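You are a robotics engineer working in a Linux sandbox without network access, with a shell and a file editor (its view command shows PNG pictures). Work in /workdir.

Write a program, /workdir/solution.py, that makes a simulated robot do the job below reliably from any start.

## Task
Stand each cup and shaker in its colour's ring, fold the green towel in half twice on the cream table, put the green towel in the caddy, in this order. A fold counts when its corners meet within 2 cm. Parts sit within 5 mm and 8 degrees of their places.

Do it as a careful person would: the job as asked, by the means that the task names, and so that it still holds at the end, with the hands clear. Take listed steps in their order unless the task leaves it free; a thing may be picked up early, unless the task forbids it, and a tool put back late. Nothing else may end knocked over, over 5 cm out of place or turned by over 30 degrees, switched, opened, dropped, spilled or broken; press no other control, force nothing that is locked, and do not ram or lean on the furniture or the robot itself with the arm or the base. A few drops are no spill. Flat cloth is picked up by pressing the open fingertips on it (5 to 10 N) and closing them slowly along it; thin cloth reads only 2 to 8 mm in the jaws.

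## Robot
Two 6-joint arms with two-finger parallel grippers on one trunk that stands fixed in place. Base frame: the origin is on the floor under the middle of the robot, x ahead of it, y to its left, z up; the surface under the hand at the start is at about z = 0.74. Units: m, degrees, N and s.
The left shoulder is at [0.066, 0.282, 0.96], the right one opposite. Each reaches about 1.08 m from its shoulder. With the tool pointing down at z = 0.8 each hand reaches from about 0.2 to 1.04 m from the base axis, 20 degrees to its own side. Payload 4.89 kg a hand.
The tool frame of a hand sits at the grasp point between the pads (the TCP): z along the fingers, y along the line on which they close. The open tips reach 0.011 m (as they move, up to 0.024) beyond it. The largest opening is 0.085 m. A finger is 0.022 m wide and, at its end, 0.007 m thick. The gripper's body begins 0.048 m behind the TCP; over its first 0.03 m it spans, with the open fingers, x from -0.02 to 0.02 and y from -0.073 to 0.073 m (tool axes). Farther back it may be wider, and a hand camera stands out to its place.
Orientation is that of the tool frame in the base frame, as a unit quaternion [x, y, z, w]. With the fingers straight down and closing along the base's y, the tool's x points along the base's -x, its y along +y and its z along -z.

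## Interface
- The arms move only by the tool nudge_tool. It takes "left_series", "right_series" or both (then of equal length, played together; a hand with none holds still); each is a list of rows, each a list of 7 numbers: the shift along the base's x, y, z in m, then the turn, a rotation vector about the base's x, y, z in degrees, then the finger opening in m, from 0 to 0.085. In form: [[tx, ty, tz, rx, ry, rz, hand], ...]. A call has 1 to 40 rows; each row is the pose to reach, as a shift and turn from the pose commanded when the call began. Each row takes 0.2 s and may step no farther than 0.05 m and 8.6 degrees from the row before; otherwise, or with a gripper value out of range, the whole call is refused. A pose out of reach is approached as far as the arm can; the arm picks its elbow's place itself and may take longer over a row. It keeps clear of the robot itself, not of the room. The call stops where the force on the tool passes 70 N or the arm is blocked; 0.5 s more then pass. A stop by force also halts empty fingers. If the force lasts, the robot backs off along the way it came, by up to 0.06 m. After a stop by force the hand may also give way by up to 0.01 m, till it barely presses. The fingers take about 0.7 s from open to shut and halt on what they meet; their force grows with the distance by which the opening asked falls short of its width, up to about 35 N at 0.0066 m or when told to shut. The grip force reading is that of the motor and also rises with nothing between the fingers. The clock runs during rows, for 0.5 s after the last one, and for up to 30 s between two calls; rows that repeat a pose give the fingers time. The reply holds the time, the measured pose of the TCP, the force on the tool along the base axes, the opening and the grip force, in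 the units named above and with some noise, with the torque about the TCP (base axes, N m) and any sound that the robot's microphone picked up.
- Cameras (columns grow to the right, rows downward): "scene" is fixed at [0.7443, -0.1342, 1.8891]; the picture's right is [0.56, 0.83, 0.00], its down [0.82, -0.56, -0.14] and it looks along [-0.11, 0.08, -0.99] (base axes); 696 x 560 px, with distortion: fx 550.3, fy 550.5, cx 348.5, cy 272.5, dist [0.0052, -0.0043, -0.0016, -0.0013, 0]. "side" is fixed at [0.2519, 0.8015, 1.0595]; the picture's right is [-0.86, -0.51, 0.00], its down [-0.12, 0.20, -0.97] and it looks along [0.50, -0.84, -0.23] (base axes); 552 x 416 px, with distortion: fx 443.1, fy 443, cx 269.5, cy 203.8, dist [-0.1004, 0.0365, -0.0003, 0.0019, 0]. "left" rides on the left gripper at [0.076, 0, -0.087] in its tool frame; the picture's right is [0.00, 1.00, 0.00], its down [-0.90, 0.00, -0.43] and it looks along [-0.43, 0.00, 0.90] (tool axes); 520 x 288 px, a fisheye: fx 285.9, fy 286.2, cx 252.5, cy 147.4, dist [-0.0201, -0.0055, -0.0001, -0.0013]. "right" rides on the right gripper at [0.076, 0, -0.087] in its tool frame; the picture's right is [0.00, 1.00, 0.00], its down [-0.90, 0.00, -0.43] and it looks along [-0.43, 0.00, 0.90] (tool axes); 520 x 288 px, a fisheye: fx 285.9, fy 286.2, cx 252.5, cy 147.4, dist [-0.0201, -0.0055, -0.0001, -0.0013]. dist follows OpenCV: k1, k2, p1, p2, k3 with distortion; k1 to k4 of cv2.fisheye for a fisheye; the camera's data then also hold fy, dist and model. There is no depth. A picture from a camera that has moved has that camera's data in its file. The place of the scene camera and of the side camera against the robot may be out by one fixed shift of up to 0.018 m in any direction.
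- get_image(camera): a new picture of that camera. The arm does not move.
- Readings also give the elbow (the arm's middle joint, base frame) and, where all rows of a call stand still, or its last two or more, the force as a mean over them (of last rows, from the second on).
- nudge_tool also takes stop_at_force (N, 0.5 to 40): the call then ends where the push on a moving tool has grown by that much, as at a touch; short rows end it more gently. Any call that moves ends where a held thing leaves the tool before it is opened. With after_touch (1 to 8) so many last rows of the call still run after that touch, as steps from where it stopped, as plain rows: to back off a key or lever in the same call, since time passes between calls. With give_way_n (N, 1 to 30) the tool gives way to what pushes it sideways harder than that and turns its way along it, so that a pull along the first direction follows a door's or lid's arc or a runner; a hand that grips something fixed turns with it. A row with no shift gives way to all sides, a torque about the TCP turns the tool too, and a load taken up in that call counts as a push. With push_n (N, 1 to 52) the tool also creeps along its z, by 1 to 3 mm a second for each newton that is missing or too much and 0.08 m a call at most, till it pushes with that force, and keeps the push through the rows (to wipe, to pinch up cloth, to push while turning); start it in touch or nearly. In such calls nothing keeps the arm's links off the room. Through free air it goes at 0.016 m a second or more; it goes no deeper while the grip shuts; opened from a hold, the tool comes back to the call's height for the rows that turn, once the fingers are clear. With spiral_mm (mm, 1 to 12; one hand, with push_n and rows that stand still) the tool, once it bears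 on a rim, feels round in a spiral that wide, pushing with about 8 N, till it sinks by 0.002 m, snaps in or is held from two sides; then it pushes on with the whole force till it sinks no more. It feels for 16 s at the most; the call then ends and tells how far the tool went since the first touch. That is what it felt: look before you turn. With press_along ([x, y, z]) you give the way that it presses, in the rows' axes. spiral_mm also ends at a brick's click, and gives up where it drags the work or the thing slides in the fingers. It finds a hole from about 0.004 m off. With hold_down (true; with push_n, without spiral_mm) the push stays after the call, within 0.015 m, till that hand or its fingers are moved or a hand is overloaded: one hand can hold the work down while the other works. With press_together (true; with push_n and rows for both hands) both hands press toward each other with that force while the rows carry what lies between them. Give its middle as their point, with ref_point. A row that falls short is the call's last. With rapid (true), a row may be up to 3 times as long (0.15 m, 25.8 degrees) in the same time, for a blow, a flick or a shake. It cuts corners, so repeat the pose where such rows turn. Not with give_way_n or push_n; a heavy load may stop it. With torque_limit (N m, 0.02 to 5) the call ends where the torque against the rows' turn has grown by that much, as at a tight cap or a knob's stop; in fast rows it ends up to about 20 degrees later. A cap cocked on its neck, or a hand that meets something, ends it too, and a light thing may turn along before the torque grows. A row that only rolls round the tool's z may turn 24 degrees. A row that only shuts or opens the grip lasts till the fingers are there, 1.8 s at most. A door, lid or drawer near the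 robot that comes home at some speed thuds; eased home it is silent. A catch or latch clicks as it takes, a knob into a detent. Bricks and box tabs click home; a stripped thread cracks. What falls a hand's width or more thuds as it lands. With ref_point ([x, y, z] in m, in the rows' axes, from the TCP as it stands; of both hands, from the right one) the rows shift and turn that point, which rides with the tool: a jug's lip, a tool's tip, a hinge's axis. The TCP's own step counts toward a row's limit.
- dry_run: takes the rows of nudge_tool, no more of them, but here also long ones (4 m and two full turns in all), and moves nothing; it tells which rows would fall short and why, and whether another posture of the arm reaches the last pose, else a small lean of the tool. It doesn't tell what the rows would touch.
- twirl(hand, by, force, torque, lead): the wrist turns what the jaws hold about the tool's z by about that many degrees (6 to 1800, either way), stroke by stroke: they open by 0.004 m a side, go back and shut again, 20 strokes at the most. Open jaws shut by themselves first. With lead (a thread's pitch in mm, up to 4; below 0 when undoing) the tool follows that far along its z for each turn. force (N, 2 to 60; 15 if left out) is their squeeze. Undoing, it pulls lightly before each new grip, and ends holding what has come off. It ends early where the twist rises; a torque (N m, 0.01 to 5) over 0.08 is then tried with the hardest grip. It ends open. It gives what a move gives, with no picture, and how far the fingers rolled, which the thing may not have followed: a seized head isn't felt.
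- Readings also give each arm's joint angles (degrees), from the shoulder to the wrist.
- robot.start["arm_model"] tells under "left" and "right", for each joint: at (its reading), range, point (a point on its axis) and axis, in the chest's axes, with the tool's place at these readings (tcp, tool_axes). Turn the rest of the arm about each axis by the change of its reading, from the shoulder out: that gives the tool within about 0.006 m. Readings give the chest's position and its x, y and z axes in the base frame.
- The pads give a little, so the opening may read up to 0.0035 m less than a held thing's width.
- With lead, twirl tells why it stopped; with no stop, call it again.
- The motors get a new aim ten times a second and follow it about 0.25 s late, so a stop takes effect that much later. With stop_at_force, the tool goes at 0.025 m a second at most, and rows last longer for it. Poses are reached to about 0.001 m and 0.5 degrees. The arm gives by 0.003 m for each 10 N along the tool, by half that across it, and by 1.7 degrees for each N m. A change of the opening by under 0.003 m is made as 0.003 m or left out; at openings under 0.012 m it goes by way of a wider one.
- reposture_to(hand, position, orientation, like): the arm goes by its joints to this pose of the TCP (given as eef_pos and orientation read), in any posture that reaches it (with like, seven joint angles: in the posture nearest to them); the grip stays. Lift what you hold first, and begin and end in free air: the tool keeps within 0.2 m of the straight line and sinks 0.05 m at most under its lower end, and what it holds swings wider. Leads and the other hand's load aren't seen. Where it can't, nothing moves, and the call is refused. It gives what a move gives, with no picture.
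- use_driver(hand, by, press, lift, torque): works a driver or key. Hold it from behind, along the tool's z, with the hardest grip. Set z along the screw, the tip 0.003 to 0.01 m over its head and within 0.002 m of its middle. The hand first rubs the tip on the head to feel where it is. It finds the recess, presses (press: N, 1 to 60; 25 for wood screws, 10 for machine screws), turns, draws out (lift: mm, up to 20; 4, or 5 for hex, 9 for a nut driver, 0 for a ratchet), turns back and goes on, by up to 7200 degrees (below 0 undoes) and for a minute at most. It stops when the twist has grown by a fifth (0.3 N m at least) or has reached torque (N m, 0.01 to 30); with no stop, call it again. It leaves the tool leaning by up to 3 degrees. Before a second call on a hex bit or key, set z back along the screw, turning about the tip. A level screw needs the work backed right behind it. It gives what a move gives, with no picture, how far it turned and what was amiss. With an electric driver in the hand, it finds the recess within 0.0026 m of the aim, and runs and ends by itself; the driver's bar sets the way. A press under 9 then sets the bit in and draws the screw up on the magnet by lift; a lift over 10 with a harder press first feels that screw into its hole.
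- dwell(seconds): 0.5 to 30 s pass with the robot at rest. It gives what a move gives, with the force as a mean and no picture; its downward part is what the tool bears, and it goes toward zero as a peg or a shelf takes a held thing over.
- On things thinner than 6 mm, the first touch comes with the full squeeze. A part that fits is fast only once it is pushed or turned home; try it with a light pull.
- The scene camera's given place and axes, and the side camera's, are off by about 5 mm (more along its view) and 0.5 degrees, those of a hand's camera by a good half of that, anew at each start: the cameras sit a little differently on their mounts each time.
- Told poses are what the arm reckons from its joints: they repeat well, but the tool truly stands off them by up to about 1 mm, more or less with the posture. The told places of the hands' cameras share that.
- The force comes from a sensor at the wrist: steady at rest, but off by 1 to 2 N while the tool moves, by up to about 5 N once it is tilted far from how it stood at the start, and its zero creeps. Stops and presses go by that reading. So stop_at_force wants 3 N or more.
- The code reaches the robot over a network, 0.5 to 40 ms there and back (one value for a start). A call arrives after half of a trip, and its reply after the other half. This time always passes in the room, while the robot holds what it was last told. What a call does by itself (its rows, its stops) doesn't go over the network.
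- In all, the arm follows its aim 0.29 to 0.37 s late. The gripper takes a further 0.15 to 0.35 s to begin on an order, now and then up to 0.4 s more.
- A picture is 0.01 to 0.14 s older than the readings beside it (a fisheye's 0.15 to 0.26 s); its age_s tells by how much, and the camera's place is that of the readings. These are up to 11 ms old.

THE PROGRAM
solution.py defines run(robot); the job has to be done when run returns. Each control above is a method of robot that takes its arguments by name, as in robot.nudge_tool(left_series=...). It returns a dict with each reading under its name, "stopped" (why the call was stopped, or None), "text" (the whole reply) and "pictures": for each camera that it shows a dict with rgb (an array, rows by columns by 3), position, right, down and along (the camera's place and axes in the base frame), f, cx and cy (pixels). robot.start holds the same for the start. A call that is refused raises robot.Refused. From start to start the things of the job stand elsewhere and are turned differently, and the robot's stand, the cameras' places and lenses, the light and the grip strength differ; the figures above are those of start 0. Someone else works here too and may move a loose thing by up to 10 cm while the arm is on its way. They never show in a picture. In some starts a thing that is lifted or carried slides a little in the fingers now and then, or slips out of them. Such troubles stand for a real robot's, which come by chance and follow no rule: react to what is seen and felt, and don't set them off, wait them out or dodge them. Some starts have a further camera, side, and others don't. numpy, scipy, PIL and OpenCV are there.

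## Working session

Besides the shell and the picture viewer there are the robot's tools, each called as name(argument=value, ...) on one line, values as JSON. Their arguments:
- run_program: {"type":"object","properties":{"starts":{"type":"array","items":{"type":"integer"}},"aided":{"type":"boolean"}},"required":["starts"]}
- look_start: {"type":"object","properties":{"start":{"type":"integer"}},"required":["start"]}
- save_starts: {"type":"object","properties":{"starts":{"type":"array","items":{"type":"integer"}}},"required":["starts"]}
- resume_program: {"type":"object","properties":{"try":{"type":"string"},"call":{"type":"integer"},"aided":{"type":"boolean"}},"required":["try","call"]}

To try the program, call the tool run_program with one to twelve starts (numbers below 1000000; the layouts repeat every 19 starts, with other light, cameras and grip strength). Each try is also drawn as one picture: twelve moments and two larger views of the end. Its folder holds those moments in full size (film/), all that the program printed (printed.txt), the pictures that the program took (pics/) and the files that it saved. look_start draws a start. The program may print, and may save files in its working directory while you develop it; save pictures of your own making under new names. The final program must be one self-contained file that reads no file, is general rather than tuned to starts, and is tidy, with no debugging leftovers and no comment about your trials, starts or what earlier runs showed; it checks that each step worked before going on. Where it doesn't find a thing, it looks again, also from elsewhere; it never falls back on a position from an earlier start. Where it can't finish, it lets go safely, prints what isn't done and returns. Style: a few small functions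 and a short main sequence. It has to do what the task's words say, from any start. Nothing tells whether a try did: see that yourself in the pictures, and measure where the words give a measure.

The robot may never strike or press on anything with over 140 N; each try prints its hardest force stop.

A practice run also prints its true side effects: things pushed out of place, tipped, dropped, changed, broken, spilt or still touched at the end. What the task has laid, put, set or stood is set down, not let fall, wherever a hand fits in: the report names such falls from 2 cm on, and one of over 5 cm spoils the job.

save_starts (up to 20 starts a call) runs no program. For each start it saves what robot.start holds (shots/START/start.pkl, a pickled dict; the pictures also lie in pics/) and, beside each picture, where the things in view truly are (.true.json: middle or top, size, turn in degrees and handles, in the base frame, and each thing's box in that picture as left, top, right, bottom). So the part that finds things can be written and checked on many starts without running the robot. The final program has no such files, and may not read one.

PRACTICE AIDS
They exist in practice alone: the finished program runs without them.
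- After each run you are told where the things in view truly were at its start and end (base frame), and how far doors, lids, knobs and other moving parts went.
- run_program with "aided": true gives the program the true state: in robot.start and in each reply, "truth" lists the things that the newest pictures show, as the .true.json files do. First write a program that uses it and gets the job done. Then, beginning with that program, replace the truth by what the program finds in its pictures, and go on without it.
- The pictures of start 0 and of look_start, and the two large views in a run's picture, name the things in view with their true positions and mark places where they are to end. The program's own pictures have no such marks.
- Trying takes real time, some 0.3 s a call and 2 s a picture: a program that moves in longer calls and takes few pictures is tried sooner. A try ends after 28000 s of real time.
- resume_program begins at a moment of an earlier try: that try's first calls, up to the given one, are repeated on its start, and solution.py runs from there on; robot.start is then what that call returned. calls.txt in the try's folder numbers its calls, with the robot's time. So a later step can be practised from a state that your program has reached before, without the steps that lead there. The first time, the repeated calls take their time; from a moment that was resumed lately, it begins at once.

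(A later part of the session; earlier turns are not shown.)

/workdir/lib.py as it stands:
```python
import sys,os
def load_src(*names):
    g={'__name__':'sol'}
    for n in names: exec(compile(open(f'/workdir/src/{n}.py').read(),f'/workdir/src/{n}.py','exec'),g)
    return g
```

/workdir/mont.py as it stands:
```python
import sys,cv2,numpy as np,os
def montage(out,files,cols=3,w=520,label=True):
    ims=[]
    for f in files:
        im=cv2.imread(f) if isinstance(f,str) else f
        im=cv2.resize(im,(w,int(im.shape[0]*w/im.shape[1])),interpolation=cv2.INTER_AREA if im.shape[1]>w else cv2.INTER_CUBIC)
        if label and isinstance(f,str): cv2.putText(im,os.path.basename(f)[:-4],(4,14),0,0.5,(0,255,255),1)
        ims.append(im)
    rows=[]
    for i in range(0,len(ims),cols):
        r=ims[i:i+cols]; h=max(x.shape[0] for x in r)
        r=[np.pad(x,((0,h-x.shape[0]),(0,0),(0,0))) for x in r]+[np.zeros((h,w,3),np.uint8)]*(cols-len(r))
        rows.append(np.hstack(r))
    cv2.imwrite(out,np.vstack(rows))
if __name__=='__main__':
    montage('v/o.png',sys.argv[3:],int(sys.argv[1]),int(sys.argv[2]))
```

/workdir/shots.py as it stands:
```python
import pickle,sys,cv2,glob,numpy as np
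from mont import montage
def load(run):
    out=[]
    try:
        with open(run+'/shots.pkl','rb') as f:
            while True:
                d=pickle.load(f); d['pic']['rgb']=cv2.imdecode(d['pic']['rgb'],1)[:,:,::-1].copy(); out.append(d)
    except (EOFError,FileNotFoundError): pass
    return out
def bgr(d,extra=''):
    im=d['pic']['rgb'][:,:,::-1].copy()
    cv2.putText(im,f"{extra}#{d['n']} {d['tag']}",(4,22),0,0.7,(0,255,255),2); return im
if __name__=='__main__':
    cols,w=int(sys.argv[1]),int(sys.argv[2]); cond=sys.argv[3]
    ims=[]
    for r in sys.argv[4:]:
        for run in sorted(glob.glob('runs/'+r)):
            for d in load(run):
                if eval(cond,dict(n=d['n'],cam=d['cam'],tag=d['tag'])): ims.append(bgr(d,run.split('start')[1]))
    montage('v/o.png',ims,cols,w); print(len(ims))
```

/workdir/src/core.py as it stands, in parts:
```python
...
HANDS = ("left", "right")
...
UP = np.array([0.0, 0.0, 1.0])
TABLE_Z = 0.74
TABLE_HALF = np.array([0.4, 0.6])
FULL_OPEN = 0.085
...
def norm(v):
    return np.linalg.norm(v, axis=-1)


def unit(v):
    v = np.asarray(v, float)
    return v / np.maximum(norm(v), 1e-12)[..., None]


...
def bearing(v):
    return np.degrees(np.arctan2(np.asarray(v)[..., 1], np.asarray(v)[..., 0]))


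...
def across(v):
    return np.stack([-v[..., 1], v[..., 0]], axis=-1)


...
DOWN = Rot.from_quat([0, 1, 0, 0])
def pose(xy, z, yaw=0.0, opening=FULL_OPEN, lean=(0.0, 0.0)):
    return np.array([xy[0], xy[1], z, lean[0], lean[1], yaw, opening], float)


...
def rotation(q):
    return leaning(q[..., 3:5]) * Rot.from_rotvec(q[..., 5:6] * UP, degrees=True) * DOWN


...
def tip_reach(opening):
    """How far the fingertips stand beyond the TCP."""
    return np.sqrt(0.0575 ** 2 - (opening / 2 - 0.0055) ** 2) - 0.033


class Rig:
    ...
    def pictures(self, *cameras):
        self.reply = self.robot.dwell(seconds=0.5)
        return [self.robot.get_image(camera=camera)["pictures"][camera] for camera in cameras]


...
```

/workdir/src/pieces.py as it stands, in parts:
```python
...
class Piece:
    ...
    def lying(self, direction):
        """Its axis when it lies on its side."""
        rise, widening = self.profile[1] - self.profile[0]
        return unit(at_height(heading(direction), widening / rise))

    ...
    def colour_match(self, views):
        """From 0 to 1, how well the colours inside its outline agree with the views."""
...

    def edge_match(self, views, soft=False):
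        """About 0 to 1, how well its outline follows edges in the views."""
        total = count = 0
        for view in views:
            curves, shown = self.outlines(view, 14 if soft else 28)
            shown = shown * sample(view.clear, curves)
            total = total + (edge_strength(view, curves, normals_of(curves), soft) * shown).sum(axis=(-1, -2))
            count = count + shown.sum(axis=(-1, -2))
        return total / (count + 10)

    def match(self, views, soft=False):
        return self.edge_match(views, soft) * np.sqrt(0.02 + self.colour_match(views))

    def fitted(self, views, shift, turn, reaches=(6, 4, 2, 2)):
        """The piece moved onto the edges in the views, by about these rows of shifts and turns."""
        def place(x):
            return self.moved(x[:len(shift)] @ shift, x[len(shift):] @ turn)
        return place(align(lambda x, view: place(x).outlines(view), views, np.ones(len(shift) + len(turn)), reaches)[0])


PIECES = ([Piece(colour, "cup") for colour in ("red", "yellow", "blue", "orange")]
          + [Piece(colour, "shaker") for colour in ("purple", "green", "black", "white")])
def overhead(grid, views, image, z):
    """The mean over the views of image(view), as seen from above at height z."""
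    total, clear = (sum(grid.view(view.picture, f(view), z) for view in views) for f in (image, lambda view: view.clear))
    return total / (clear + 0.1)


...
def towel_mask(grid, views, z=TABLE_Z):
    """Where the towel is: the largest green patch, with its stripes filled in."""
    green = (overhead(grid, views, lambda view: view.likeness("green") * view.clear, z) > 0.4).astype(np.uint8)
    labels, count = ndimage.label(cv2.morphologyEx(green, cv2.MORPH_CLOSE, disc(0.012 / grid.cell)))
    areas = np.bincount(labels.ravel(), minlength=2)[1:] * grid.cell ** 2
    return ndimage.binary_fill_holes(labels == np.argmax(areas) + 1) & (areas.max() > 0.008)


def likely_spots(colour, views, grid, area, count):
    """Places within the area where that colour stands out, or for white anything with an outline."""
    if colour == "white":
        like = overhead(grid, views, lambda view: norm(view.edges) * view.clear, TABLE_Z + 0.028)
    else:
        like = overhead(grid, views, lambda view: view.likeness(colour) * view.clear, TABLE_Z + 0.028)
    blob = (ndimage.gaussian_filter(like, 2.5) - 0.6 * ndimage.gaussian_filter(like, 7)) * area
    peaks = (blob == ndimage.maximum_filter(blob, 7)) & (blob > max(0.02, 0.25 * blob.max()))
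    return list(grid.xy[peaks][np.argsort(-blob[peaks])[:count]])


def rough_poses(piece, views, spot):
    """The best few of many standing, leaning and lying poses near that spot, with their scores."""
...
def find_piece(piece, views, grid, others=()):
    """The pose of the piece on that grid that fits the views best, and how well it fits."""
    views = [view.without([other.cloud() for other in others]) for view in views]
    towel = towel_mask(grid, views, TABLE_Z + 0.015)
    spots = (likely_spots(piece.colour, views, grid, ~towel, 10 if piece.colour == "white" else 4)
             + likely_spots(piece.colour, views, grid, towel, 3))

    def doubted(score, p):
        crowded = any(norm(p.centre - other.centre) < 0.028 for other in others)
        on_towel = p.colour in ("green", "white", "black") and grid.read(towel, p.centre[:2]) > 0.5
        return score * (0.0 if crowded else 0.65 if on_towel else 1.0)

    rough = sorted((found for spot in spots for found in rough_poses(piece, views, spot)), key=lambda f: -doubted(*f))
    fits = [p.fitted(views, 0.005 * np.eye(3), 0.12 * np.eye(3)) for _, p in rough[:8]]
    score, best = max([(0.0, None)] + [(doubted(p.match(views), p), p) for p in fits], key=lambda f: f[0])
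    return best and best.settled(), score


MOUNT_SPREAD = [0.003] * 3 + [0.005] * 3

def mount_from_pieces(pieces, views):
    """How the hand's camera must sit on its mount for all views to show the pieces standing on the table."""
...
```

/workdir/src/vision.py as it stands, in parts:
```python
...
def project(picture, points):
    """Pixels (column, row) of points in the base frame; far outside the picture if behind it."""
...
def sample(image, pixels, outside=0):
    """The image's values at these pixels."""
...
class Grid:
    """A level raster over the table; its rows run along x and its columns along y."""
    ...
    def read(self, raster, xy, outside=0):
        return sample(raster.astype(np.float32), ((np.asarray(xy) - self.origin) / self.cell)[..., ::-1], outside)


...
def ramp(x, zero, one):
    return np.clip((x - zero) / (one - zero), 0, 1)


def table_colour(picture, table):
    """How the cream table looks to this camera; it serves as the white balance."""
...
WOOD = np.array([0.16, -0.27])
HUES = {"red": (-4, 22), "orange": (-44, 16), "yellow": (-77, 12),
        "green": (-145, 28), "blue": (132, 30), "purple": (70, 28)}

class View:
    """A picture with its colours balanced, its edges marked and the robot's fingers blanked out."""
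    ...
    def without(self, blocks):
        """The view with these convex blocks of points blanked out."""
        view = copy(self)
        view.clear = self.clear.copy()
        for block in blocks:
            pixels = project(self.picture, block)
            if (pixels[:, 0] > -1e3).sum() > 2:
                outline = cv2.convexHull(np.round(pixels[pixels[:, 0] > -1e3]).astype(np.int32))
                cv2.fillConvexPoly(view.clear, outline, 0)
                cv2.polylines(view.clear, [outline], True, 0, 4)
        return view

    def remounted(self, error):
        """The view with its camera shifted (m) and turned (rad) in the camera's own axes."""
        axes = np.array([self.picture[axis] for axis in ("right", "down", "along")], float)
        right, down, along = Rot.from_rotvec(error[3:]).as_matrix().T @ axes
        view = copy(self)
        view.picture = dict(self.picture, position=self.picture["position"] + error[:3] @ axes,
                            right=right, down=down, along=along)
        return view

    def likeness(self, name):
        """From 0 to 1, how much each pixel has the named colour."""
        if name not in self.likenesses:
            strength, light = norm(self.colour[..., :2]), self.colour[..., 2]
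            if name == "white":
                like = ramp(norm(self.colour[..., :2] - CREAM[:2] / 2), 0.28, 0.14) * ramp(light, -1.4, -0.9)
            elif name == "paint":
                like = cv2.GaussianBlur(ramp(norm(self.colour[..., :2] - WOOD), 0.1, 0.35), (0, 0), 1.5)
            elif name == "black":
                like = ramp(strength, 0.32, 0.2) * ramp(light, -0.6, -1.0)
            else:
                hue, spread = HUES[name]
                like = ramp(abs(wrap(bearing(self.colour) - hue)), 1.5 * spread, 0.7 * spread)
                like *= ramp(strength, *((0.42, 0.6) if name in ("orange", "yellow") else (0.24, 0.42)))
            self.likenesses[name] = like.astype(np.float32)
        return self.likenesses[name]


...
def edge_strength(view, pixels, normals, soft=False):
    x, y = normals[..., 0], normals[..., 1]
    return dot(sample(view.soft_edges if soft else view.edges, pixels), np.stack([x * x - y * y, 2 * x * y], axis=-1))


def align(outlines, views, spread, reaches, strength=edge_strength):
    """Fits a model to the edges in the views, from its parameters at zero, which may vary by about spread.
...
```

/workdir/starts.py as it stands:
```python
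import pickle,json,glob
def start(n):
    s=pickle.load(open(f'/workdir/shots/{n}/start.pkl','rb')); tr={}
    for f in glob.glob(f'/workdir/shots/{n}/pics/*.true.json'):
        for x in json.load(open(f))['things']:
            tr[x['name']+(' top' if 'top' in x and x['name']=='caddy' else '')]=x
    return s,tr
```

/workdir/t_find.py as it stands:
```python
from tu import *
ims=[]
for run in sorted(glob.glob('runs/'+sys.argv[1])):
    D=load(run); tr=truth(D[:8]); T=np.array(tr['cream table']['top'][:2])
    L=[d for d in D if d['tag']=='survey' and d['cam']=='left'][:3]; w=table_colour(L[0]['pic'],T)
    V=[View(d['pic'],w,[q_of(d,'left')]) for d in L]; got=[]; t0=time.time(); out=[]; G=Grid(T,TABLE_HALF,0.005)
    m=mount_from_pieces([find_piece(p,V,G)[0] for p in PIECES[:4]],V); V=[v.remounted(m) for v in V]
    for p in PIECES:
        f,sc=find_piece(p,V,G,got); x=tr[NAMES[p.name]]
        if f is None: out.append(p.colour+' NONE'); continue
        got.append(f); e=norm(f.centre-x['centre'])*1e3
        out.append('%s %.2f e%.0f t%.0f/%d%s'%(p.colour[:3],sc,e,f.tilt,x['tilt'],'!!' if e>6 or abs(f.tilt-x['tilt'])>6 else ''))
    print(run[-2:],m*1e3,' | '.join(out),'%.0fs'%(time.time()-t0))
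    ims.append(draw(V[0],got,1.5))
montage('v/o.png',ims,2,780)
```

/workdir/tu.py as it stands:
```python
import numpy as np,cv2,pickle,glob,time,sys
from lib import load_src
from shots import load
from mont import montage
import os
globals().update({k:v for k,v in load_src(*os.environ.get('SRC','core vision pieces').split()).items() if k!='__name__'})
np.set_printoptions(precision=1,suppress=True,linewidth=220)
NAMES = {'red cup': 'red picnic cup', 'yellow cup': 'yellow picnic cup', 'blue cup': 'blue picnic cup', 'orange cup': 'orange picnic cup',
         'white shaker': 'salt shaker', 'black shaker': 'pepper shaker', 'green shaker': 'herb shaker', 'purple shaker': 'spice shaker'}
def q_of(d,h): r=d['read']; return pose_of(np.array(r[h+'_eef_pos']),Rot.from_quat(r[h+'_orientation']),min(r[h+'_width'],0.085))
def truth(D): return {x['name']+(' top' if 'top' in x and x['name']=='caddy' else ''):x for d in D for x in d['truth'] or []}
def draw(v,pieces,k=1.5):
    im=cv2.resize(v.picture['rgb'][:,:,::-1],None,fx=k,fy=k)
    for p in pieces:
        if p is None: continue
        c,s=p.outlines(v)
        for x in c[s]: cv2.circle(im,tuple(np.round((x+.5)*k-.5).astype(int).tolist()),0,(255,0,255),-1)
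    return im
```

```bash
cd /workdir && cat > t_fing.py <<'E'
from tu import *
E=pickle.load(open('calib011.pkl','rb'))
def curves(q,x):
    half,tip=q[6]/2+x[0],tip_reach(q[6])+x[1]; a,b=0.011+x[2],-0.011+x[3]; t=np.linspace(0.1,0.9,14)[:,None]
    pts=np.array([(b,half+x[5],tip-0.03),(b,half,tip),(a,half,tip),(a,half+0.007+x[4],tip)])
    c=pts[:-1,None]+t*(pts[1:]-pts[:-1])[:,None]
    c=np.concatenate([c,c*(1,-1,1)]); return q[:3]+rotation(q).apply(c.reshape(-1,3)).reshape(c.shape)
ims=[]
for run in sorted(glob.glob('runs/011*')):
    D=load(run); T=np.array(truth(D[:9])['cream table']['top'][:2]); d=D[1]; q=q_of(d,'right')
    v=View(d['pic'],table_colour(d['pic'],T)).remounted(E[run])
    o=lambda x,v:(project(v.picture,curves(q,x)),np.ones((6,14),bool))
    x,qq=align(o,[v],[0.001,0.001,1e-5,0.002,0.001,0.001],(8,6,4,2,2)); print(run[-2:],np.round(x*1e3,2).tolist(),qq,q[6])
    im=cv2.resize(np.clip(v.picture['rgb'][:,:,::-1]*2.,0,255).astype(np.uint8),None,fx=3,fy=3)
    for p in o(x,v)[0].reshape(-1,2): cv2.circle(im,tuple(np.round((p+.5)*3-.5).astype(int).tolist()),1,(0,255,0),-1)
    ims.append(im[500:,200:600])
montage('v/o.png',ims[:4],4,400)
E
python3 t_fing.py
```

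```text
19 [-0.47, -3.5, -0.0, -0.91, -0.0, -0.14] 0.44178243359535035 0.085
21 [-1.25, -5.36, -0.0, 1.4, -0.0, 0.14] 0.7007005356369598 0.085
22 [-0.72, -4.31, -0.0, -1.18, -0.0, -0.17] 0.6246492404312987 0.085
25 [-0.34, -3.63, -0.0, -1.29, -0.0, -0.21] 0.6309523809523809 0.085
30 [0.02, -2.33, -0.0, -1.81, 0.0, -0.28] 0.6071428571428571 0.085
32 [-0.06, -0.9, -0.0, 1.64, -0.0, 0.2] 0.8333333333333334 0.085
34 [-0.51, -3.68, -0.0, -0.54, -0.0, 0.02] 0.6505376476636112 0.085
35 [0.11, -0.93, -0.0, 1.56, -0.0, 0.33] 0.9761904761904762 0.085
```

View /workdir/v/o.png

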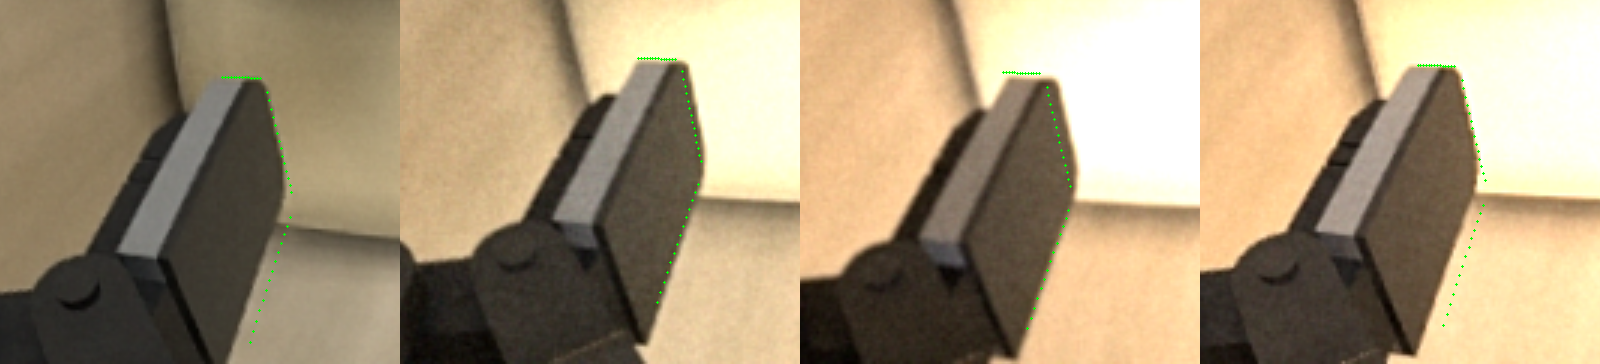

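```bash
cd /workdir && cat > t_fing.py <<'E'
from tu import *
E=pickle.load(open('calib011.pkl','rb'))
def curves(q):
    half,tip=q[6]/2,tip_reach(q[6])-0.0009; a,b=0.011,-0.0094; t=np.linspace(0.1,0.9,14)[:,None]
    pts=np.array([(b,half+0.0003,tip-0.03),(b,half,tip),(a,half,tip),(a,half+0.007,tip)])
    c=pts[:-1,None]+t*(pts[1:]-pts[:-1])[:,None]
    c=np.concatenate([c,c*(1,-1,1)]); return q[:3]+rotation(q).apply(c.reshape(-1,3)).reshape(c.shape)
ims=[]
for run in sorted(glob.glob('runs/011*')):
    D=load(run); T=np.array(truth(D[:9])['cream table']['top'][:2]); d=D[1]; q=q_of(d,'right')
    v=View(d['pic'],table_colour(d['pic'],T))
    o=lambda x,v:(project(v.remounted(x).picture,curves(q)),np.ones((6,14),bool))
    x,qq=align(o,[v],[0.003]*3+[0.003]*3,(20,14,8,6,4,2,2)); print(run[-2:],x*1e3,round(qq,2),'rings',E[run]*1e3,'cam in tool',rotation(q).inv().apply(np.array(d['pic']['position'])-q[:3])*1e3,rotation(q).inv().apply(d['pic']['along'])*1e3,d['pic']['f'],d['pic']['cy'])
    im=cv2.resize(np.clip(v.picture['rgb'][:,:,::-1]*2.,0,255).astype(np.uint8),None,fx=3,fy=3)
    for xx,c in ((x,(0,255,0)),(E[run],(0,0,255)),(0*x,(255,0,0))):
      for p in o(xx,v)[0].reshape(-1,2): cv2.circle(im,tuple(np.round((p+.5)*3-.5).astype(int).tolist()),1,c,-1)
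    ims.append(np.hstack([im[500:,330:560],im[500:,1000:1230]]))
montage('v/o.png',ims,4,400)
E
python3 t_fing.py
```

```text
19 [-0.6 -1.5  3.   0.5  0.2  0.2] 0.95 rings [-1.4  0.3  3.9 -1.2  1.2  5.9] cam in tool [ 76.1  -1.1 -87. ] [-429.5    0.7  903.1] 285.9 147.4
21 [-3.3 -1.3 -3.6  0.2 -0.3  0. ] 0.99 rings [-2.6  1.8 -3.   2.3  0.1  1.4] cam in tool [ 75.1   0.3 -87.3] [-431.7    0.5  902. ] 285.9 147.4
22 [ 0.2 -2.4 -2.5  0.3  0.9  3.6] 1.0 rings [ 0.3  0.3 -1.3  2.2  8.5  1.8] cam in tool [ 75.7   1.1 -87. ] [-430.    -0.4  902.9] 285.9 147.4
25 [ 1.4 -1.1 -0.4  0.2  0.5  0.3] 1.0 rings [-0.3  0.1  0.9 -5.4  5.9  1.6] cam in tool [ 75.6  -1.  -87.5] [-429.4   -0.   903.1] 285.9 147.4
30 [ 0.5 -1.2 -0.5  0.3 -0.2 -1.3] 0.99 rings [ 1.7 -0.2  1.2 -0.6 -0.8 -3.6] cam in tool [ 76.2   1.1 -87.1] [-431.4   -0.5  902.2] 285.9 147.4
32 [ 3.5 -2.4  1.6  0.5 -0.2 -3.2] 1.0 rings [ 2.5 -2.9  1.8 -3.9  5.1 -1.8] cam in tool [ 77.7  -0.3 -87.3] [-429.1   -0.4  903.3] 285.9 147.4
34 [-1.  -3.9 -2.7  0.5 -0.8 -2.4] 1.0 rings [ 0.2 -2.7 -1.1 -6.7 -1.6 -1.1] cam in tool [ 75.3   1.  -87.4] [-429.8    0.7  902.9] 285.9 147.4
35 [ 1.6  1.1 -2.3 -0.1  0.5  1.3] 0.99 rings [ 1.3  0.6 -2.4 -4.6 -0.7  0.9] cam in tool [ 77.8  -0.6 -87.2] [-429.8    0.2  902.9] 285.9 147.4
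```

View /workdir/v/o.png

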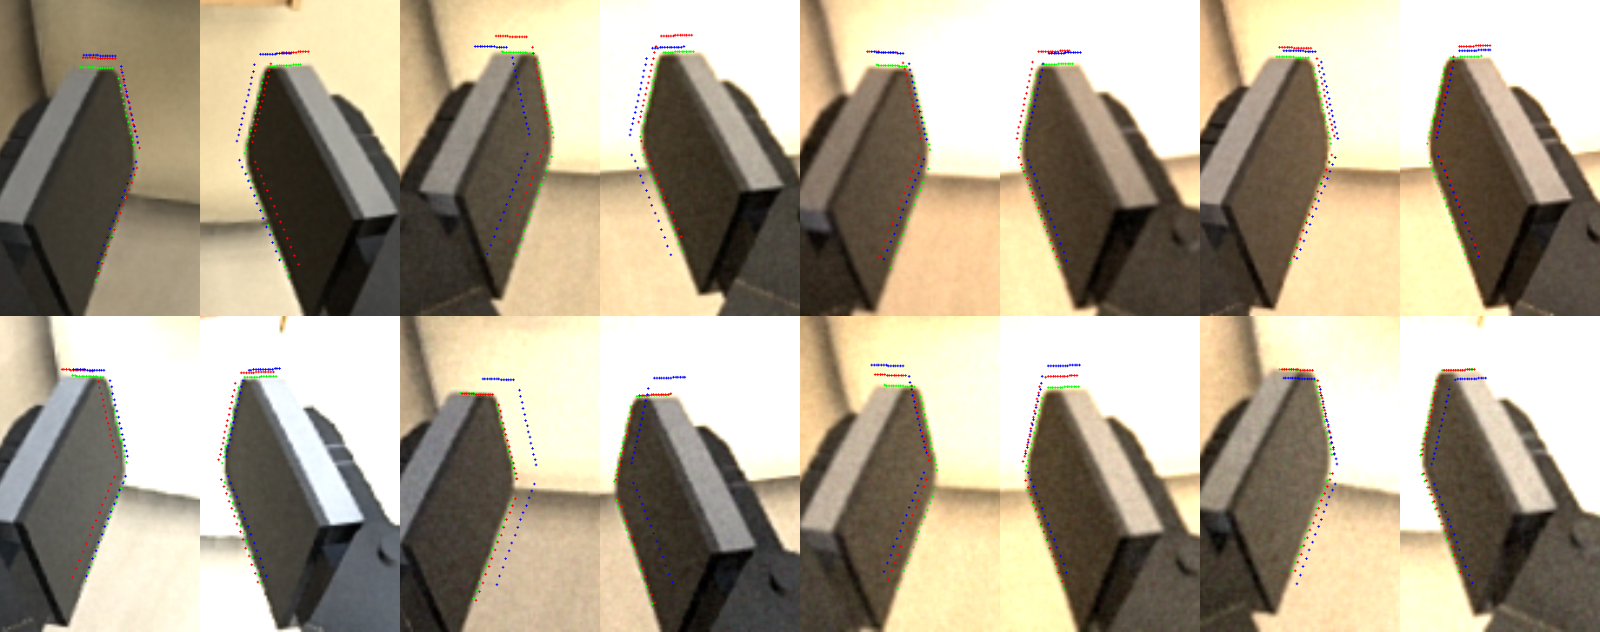

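```bash
cd /workdir && python3 - <<'E'
s=open('src/pieces.py').read()
s=s[:s.index("MOUNT_SPREAD")].rstrip()+"\n"
a=s.index("    def edge_match"); b=s.index("    def match(")
s=s[:a]+'''    def edge_match(self, views, soft=False):
        """About 0 to 1, how well its circles and both its sides follow edges in the views."""
        total = length = 0
        for view in views:
            curves, shown = self.outlines(view, 14 if soft else 28)
            steps = np.gradient(curves, axis=-2)
            weight = shown * sample(view.clear, curves) * np.minimum(norm(steps), 20)
            total = total + (edge_strength(view, curves, across(unit(steps)), soft) * weight).sum(axis=-1)
            length = length + weight.sum(axis=-1)
        parts = np.maximum(total, 0) / (length + 8)
        return (parts ** 0.5 * length).sum(axis=-1) ** 2 / (length.sum(axis=-1) + 40) ** 2

'''+s[b:]
open('src/pieces.py','w').write(s)
s=open('src/vision.py').read()
s+='''

def mount_error(views, poses):
    """How a hand's camera sits on its mount, from where its pictures show the open pads."""
    half, tip = FULL_OPEN / 2, tip_reach(FULL_OPEN) - 0.0007
    corners = np.array([(-0.0102, half + 0.0003, tip - 0.03), (-0.0102, half, tip),
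                        (0.0102, half, tip), (0.0102, half + 0.007, tip)])
    pad = np.linspace(corners[:-1], corners[1:], 18, axis=1)[:, 2:-2]
    pads = np.concatenate([pad, pad * (1, -1, 1)])
    edges = {view: q[:3] + pads @ rotation(q).as_matrix().T for view, q in zip(views, poses)}

    def outlines(x, view):
        return project(view.remounted(x).picture, edges[view]), np.ones(pads.shape[:2], bool)

    fits = []
    for reach in (22, 14, 8):
        fits.append(align(outlines, views, [0.003] * 6, (reach, 0.7 * reach, 6, 4, 2, 2)))
    error, quality = max(fits, key=lambda fit: fit[1])
    return error if quality > 0.7 else np.zeros(6)
'''
open('src/vision.py','w').write(s)
s=open('t_find.py').read()
s=s.replace("m=mount_from_pieces([find_piece(p,V,G)[0] for p in PIECES[:4]],V);","m=mount_error([View(d['pic'],w) for d in L],[q_of(d,'left') for d in L]);").replace("m*1e3,","m[:3]*1e3,")
open('t_find.py','w').write(s)
E
python3 t_find.py '011*'; python3 - <<'E'
from tu import *
from starts import start
out=[]
for n in range(39):
    s,t=start(n)
    for h in HANDS:
        q=q_of({'read':s},h); m=mount_error([View(s['pictures'][h],np.array([0.1,-0.2,5.1]))],[q]); out.append(m)
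out=np.array(out)*1e3; print((out==0).all(1).sum(),out.mean(0),out.std(0),abs(out).max(0))
E
```

```text
19 [-1.8 -3.1  2.8] red 0.51 e2 t0/0 | yel 0.42 e5 t0/0 | blu 0.65 e1 t17/14 | ora 0.39 e8 t0/0!! | pur 0.36 e2 t0/0 | gre 0.31 e2 t0/0 | bla 0.40 e1 t0/0 | whi 0.18 e330 t0/90!! 6s
21 [0. 0. 0.] red 0.48 e8 t0/0!! | yel 0.40 e9 t0/0!! | blu 0.47 e8 t0/0!! | ora 0.41 e8 t0/0!! | pur 0.32 e8 t0/0!! | gre 0.33 e8 t0/0!! | bla 0.07 e629 t90/0!! | whi 0.19 e476 t90/0!! 6s
22 [0. 0. 0.] red 0.65 e4 t19/16 | yel 0.55 e5 t21/17 | blu 0.71 e10 t0/0!! | ora 0.48 e8 t0/0!! | pur 0.41 e5 t90/90 | gre 0.29 e6 t90/90 | bla 0.47 e10 t0/0!! | whi 0.13 e404 t90/0!! 5s
25 [0. 0. 0.] red 0.52 e4 t0/0 | yel 0.44 e4 t0/0 | blu 0.55 e3 t0/0 | ora 0.44 e3 t0/0 | pur 0.37 e4 t0/0 | gre 0.37 e2 t0/0 | bla 0.44 e4 t0/0 | whi 0.12 e245 t90/0!! 5s
30 [0. 0. 0.] red 0.56 e3 t0/0 | yel 0.44 e8 t0/0!! | blu 0.58 e1 t0/0 | ora 0.38 e8 t0/0!! | pur 0.16 e10 t16/0!! | gre 0.14 e289 t90/0!! | bla 0.45 e2 t0/0 | whi 0.11 e416 t107/90!! 6s
32 [0. 0. 0.] red 0.57 e8 t0/0!! | yel 0.61 e4 t20/17 | blu 0.69 e8 t0/0!! | ora 0.44 e9 t0/0!! | pur 0.33 e9 t0/0!! | gre 0.11 e233 t103/0!! | bla 0.41 e6 t90/90 | whi 0.11 e391 t98/0!! 5s
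34 [0. 0. 0.] red 0.41 e6 t11/0!! | yel 0.40 e3 t0/0 | blu 0.46 e4 t0/0 | ora 0.38 e3 t0/0 | pur 0.47 e5 t90/90 | gre 0.29 e3 t0/0 | bla 0.50 e2 t90/90 | whi 0.14 e447 t104/0!! 5s
35 [0. 0. 0.] red 0.57 e4 t0/0 | yel 0.46 e3 t0/0 | blu 0.58 e2 t0/0 | ora 0.43 e8 t0/0!! | pur 0.24 e4 t0/0 | gre 0.44 e3 t0/0 | bla 0.50 e2 t0/0 | whi 0.11 e342 t90/0!! 6s
0 [ 0.2 -0.3 -0.2  0.2  0.1 -0. ] [1.7 1.9 3.3 0.3 0.4 1.5] [ 3.7  5.5 10.2  0.7  1.   3.2]
```

```bash
cd /workdir && python3 - <<'E'
from tu import *
ims=[]
for run in ('runs/011_start22','runs/011_start30'):
    D=load(run); tr=truth(D[:8]); T=np.array(tr['cream table']['top'][:2])
    L=[d for d in D if d['tag']=='survey' and d['cam']=='left'][:3]; w=table_colour(L[0]['pic'],T)
    for d in L: print(d['read']['left_width'],mount_error([View(d['pic'],w)],[q_of(d,'left')])*1e3)
    V=[View(d['pic'],w,[q_of(d,'left')]) for d in L]; G=Grid(T,TABLE_HALF,0.005)
    g=lambda a: cv2.cvtColor(np.clip(a*255,0,255).astype(np.uint8),cv2.COLOR_GRAY2BGR)
    ims+=[g(norm(V[0].edges)),g(V[0].likeness('green'))//2+g(V[0].likeness('purple')),g(3*overhead(G,V,lambda v:norm(v.edges)*v.clear,0.768))]
montage('v/o.png',ims,3,520)
E
```

```text
0.0853 [-0.8  4.  -1.6 -0.3 -0.6 -3.2]
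0.0853 [-0.6  2.7 -1.8 -0.1 -0.4 -2.3]
0.0853 [ 0.9  3.1 -1.6 -0.2 -0.3 -1.8]
0.0852 [-1.8  0.4 -5.9 -0.1  0.   1.3]
0.0852 [-2.  -0.9 -6.5 -0.  -0.1  1.1]
0.0852 [-0.3 -0.9 -6.4 -0.1  0.  -0.6]
```

View /workdir/v/o.png

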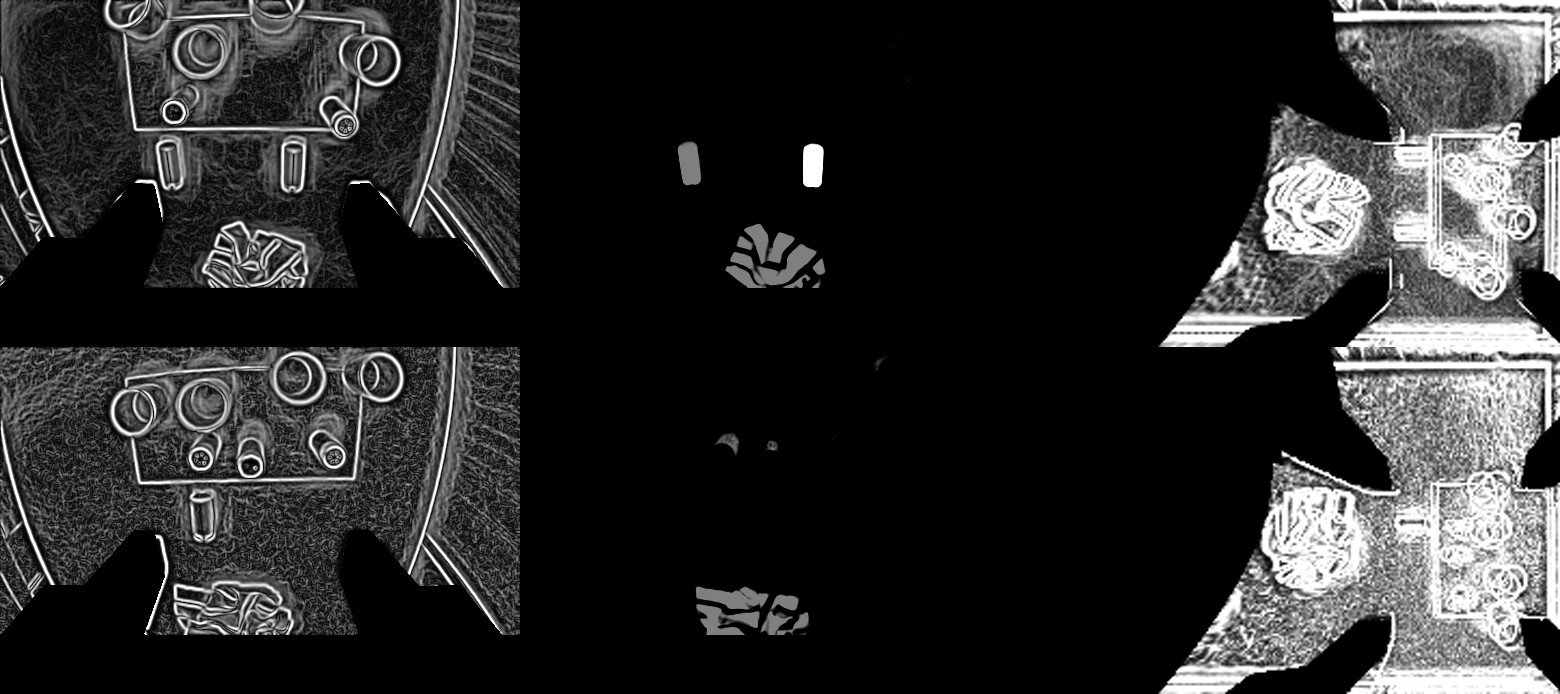

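```bash
cd /workdir && python3 - <<'E'
s=open('src/vision.py').read()
a=s.index("    def remounted"); b=s.index("    def likeness")
s=s[:a]+s[b:]
s=s[:s.index("def mount_error")]
s+='''AXES = ("right", "down", "along")


def mounted(picture, q, mount):
    """The picture with its camera placed by the hand's pose and the mount (place and axes in the tool frame)."""
    place, *axes = rotation(q).apply(mount)
    return dict(picture, position=q[:3] + place, **dict(zip(AXES, axes)))


def find_mount(pictures, poses):
    """How a hand's camera truly sits, from where its pictures show the open pads."""
    told = rotation(poses[0]).inv().apply([pictures[0]["position"] - poses[0][:3], *(pictures[0][a] for a in AXES)])
    half, tip = FULL_OPEN / 2, tip_reach(FULL_OPEN) - 0.0007
    corners = np.array([(-0.0102, half + 0.0003, tip - 0.03), (-0.0102, half, tip),
                        (0.0102, half, tip), (0.0102, half + 0.007, tip)])
    pad = np.linspace(corners[:-1], corners[1:], 18, axis=1)[:, 2:-2]
    pads = DOWN.apply(np.concatenate([pad, pad * (1, -1, 1)]).reshape(-1, 3)).reshape(6, -1, 3)

    def mount(x):
        return np.vstack([told[0] + x[:3], Rot.from_rotvec(x[3:]).apply(told[1:])])

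    def outlines(x, view):
        return project(mounted(view.picture, pose((0, 0), 0), mount(x)), pads), np.ones(pads.shape[:2], bool)

    views = [View(picture, np.zeros(3)) for picture in pictures]
    error, quality = max((align(outlines, views, [0.003] * 6, (reach, 0.7 * reach, 6, 4, 2, 2)) for reach in (22, 14, 8)),
                         key=lambda fit: fit[1])
    return mount(error) if quality > 0.7 else told
'''
s=s.replace('''            elif name == "paint":''','''            elif name == "outlined":
                edges = self.edges * (ramp(norm(self.edges), 0.2, 0.35) * self.clear)[..., None]
                like = cv2.GaussianBlur(norm(edges), (0, 0), 14) - norm(cv2.GaussianBlur(edges, (0, 0), 14))
            elif name == "paint":''')
s=s.replace('''like *= ramp(strength, *((0.42, 0.6) if name in ("orange", "yellow") else (0.24, 0.42)))''','''like *= ramp(strength, least, least + 0.16)''').replace("hue, spread = HUES[name]","hue, spread, least = HUES[name]")
s=s.replace('''HUES = {"red": (-4, 22), "orange": (-44, 16), "yellow": (-77, 12),
        "green": (-145, 28), "blue": (132, 30), "purple": (70, 28)}''','''HUES = {"red": (-4, 22, 0.2), "orange": (-44, 16, 0.42), "yellow": (-77, 12, 0.42),
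        "green": (-138, 30, 0.24), "blue": (132, 30, 0.2), "purple": (68, 32, 0.12)}''')
s=s.replace('''        view.clear = self.clear.copy()
''','''        view.clear, view.likenesses = self.clear.copy(), {}
''')
open('src/vision.py','w').write(s)
s=open('src/pieces.py').read()
a=s.index('    if colour == "white":'); b=s.index("    peaks =")
s=s[:a]+'''    cue = "outlined" if colour == "white" else colour
    like = overhead(grid, views, lambda view: view.likeness(cue) * view.clear, TABLE_Z + 0.028)
    blob = (ndimage.gaussian_filter(like, 2.5) - 0.6 * ndimage.gaussian_filter(like, 7)) * area
'''+s[b:]
s=s.replace("max(0.02, 0.25 * blob.max())","max(0.004, 0.2 * blob.max())").replace("10 if piece.colour == \"white\" else 4","8 if piece.colour in (\"white\", \"black\") else 4")
open('src/pieces.py','w').write(s)
s=open('t_find.py').read()
s=s.replace("V=[View(d['pic'],w,[q_of(d,'left')]) for d in L];","")
s=s.replace("m=mount_error([View(d['pic'],w) for d in L],[q_of(d,'left') for d in L]); V=[v.remounted(m) for v in V]","m=find_mount([d['pic'] for d in L],[q_of(d,'left') for d in L]); V=[View(mounted(d['pic'],q_of(d,'left'),m),w,[q_of(d,'left')]) for d in L]").replace("m[:3]*1e3,","m[0]*1e3,").replace("     got=[]","    got=[]")
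open('t_find.py','w').write(s)
E
python3 t_find.py '011*'
```

```text
19 [ 77.4  -2.1 -81.8] red 0.50 e3 t0/0 | yel 0.45 e8 t0/0!! | blu 0.64 e1 t17/14 | ora 0.40 e8 t0/0!! | pur 0.36 e2 t0/0 | gre 0.31 e3 t0/0 | bla 0.39 e1 t0/0 | whi 0.21 e23 t79/90!! 7s
21 [ 74.7  -1.9 -88.8] red 0.55 e1 t0/0 | yel 0.48 e4 t0/0 | blu 0.58 e2 t0/0 | ora 0.44 e1 t0/0 | pur 0.40 e3 t0/0 | gre 0.39 e2 t0/0 | bla 0.47 e1 t0/0 | whi 0.38 e3 t0/0 6s
22 [ 74.    0.1 -89.3] red 0.67 e2 t19/16 | yel 0.55 e2 t20/17 | blu 0.71 e8 t0/0!! | ora 0.46 e8 t0/0!! | pur 0.48 e3 t90/90 | gre 0.39 e4 t90/90 | bla 0.49 e8 t0/0!! | whi 0.36 e8 t10/0!! 6s
25 [ 78.    0.5 -86.7] red 0.54 e3 t0/0 | yel 0.43 e9 t0/0!! | blu 0.58 e8 t0/0!! | ora 0.47 e8 t0/0!! | pur 0.38 e3 t0/0 | gre 0.37 e8 t0/0!! | bla 0.42 e5 t0/0 | whi 0.30 e8 t14/0!! 6s
30 [ 79.2  -1.  -91.9] red 0.67 e8 t0/0!! | yel 0.50 e9 t0/0!! | blu 0.66 e8 t0/0!! | ora 0.41 e8 t0/0!! | pur 0.20 e12 t18/0!! | gre 0.14 e284 t24/0!! | bla 0.46 e8 t0/0!! | whi 0.21 e21 t104/90!! 7s
32 [ 76.1  -0.1 -88.8] red 0.58 e8 t0/0!! | yel 0.63 e3 t20/17 | blu 0.71 e8 t0/0!! | ora 0.45 e5 t6/0!! | pur 0.39 e9 t0/0!! | gre 0.42 e8 t0/0!! | bla 0.40 e4 t90/90 | whi 0.37 e9 t0/0!! 6s
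34 [ 79.2   0.4 -90.1] red 0.51 e8 t0/0!! | yel 0.45 e8 t0/0!! | blu 0.60 e4 t0/0 | ora 0.41 e8 t0/0!! | pur 0.48 e2 t90/90 | gre 0.33 e4 t0/0 | bla 0.56 e3 t90/90 | whi 0.36 e8 t0/0!! 7s
35 [ 76.9  -0.8 -87.2] red 0.58 e8 t0/0!! | yel 0.49 e3 t0/0 | blu 0.60 e2 t0/0 | ora 0.45 e8 t0/0!! | pur 0.35 e8 t0/0!! | gre 0.45 e3 t0/0 | bla 0.53 e2 t0/0 | whi 0.38 e1 t0/0 7s
```

```bash
cd /workdir && cat > t_dbg.py <<'E'
from tu import *
ims=[]
for run,k in (('runs/011_start30',7),('runs/011_start19',7),('runs/011_start30',4),('runs/011_start30',5)):
    D=load(run); tr=truth(D[:8]); T=np.array(tr['cream table']['top'][:2])
    L=[d for d in D if d['tag']=='survey' and d['cam']=='left'][:3]; w=table_colour(L[0]['pic'],T); G=Grid(T,TABLE_HALF,0.005)
    m=find_mount([d['pic'] for d in L],[q_of(d,'left') for d in L]); V=[View(mounted(d['pic'],q_of(d,'left'),m),w,[q_of(d,'left')]) for d in L]
    p=PIECES[k]; x=tr[NAMES[p.name]]; c=np.array(x['centre'])
    t=replace(p,centre=c,axis=UP if x['tilt']<5 else p.lying(-90.))
    print(p.name,'true',t.edge_match(V),t.edge_match(V,True),t.colour_match(V)); f=t.fitted(V,0.005*np.eye(3),0.12*np.eye(3)); print(' fit',(f.centre-c)*1e3,f.tilt,f.match(V))
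    print(' spots',[np.round((s-c[:2])*1e3) for s in likely_spots(p.colour,V,G,~towel_mask(G,V),8)])
    r=list(rough_poses(p,V,c[:2])); print([(round(s,2),np.round((q.centre-c)*1e3),round(q.tilt),round(bearing(q.axis))) for s,q in r])
    for v in V:
        u=project(v.picture,c).astype(int); im=np.pad(draw(v,[t],4),((200,200),(200,200),(0,0))); y,x=np.clip(u[1],0,287)*4,u[0]*4; ims.append(im[y:y+400,x:x+400])
montage('v/o.png',ims,6,260)
E
python3 t_dbg.py
```

```text
white shaker true 0.29586352398270777 0.4213259872494543 0.9622642
 fit [-1.9 -3.6 -8.5] 85.07289205158807 0.38971623333505334
 spots [array([  77., -178.]), array([ 122., -228.]), array([182., 117.]), array([ 72., 107.]), array([ 17., 122.]), array([-3., 37.]), array([-78., 182.]), array([397., -58.])]
[(np.float64(0.4), array([3., 9., 3.]), 90, 90), (np.float64(0.37), array([ 3., -3.,  3.]), 90, -90), (np.float64(0.32), array([ 3., 21.,  3.]), 90, 90)]
white shaker true 0.38722185287641286 0.48488919543763587 0.9520027
 fit [ 0.5 -1.  -2.2] 86.17441139502432 0.4051822049798307
 spots [array([-156.,   88.]), array([-66., -52.]), array([ 54., 123.]), array([124.,  63.]), array([-6., 38.]), array([  4., -77.]), array([314., -57.]), array([-161.,  188.])]
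[(np.float64(0.34), array([-3.,  3.,  3.]), 90, -90), (np.float64(0.33), array([-3.,  3.,  3.]), 90, 90), (np.float64(0.3), array([-3., 15.,  3.]), 90, 90)]
purple shaker true 0.3633943503354754 0.6032260733909982 0.0
 fit [ 0.6 -0.6 -6.1] 0.13438877961022344 0.06659487638408532
 spots [array([-2., -3.]), array([138., 132.])]
[(np.float64(0.34), array([ 3., -9., -2.]), 15, 90), (np.float64(0.27), array([ 3.,  3., -2.]), 15, -135), (np.float64(0.17), array([-9., -3., -2.]), 15, 0)]
green shaker true 0.3548910750213135 0.6046818452674301 0.58684754
 fit [-0.4 -0.4 -5.5] 0.4353773934784497 0.3752996312231479
 spots [array([   1., -278.]), array([ -54., -278.]), array([  86., -288.]), array([ 116., -348.]), array([ 1., -3.]), array([ -19., -443.])]
[(np.float64(0.37), array([-3.,  3., -5.]), 0, 0), (np.float64(0.35), array([-3., -9., -2.]), 15, 90), (np.float64(0.22), array([ 9., -3., -2.]), 15, 180)]
```

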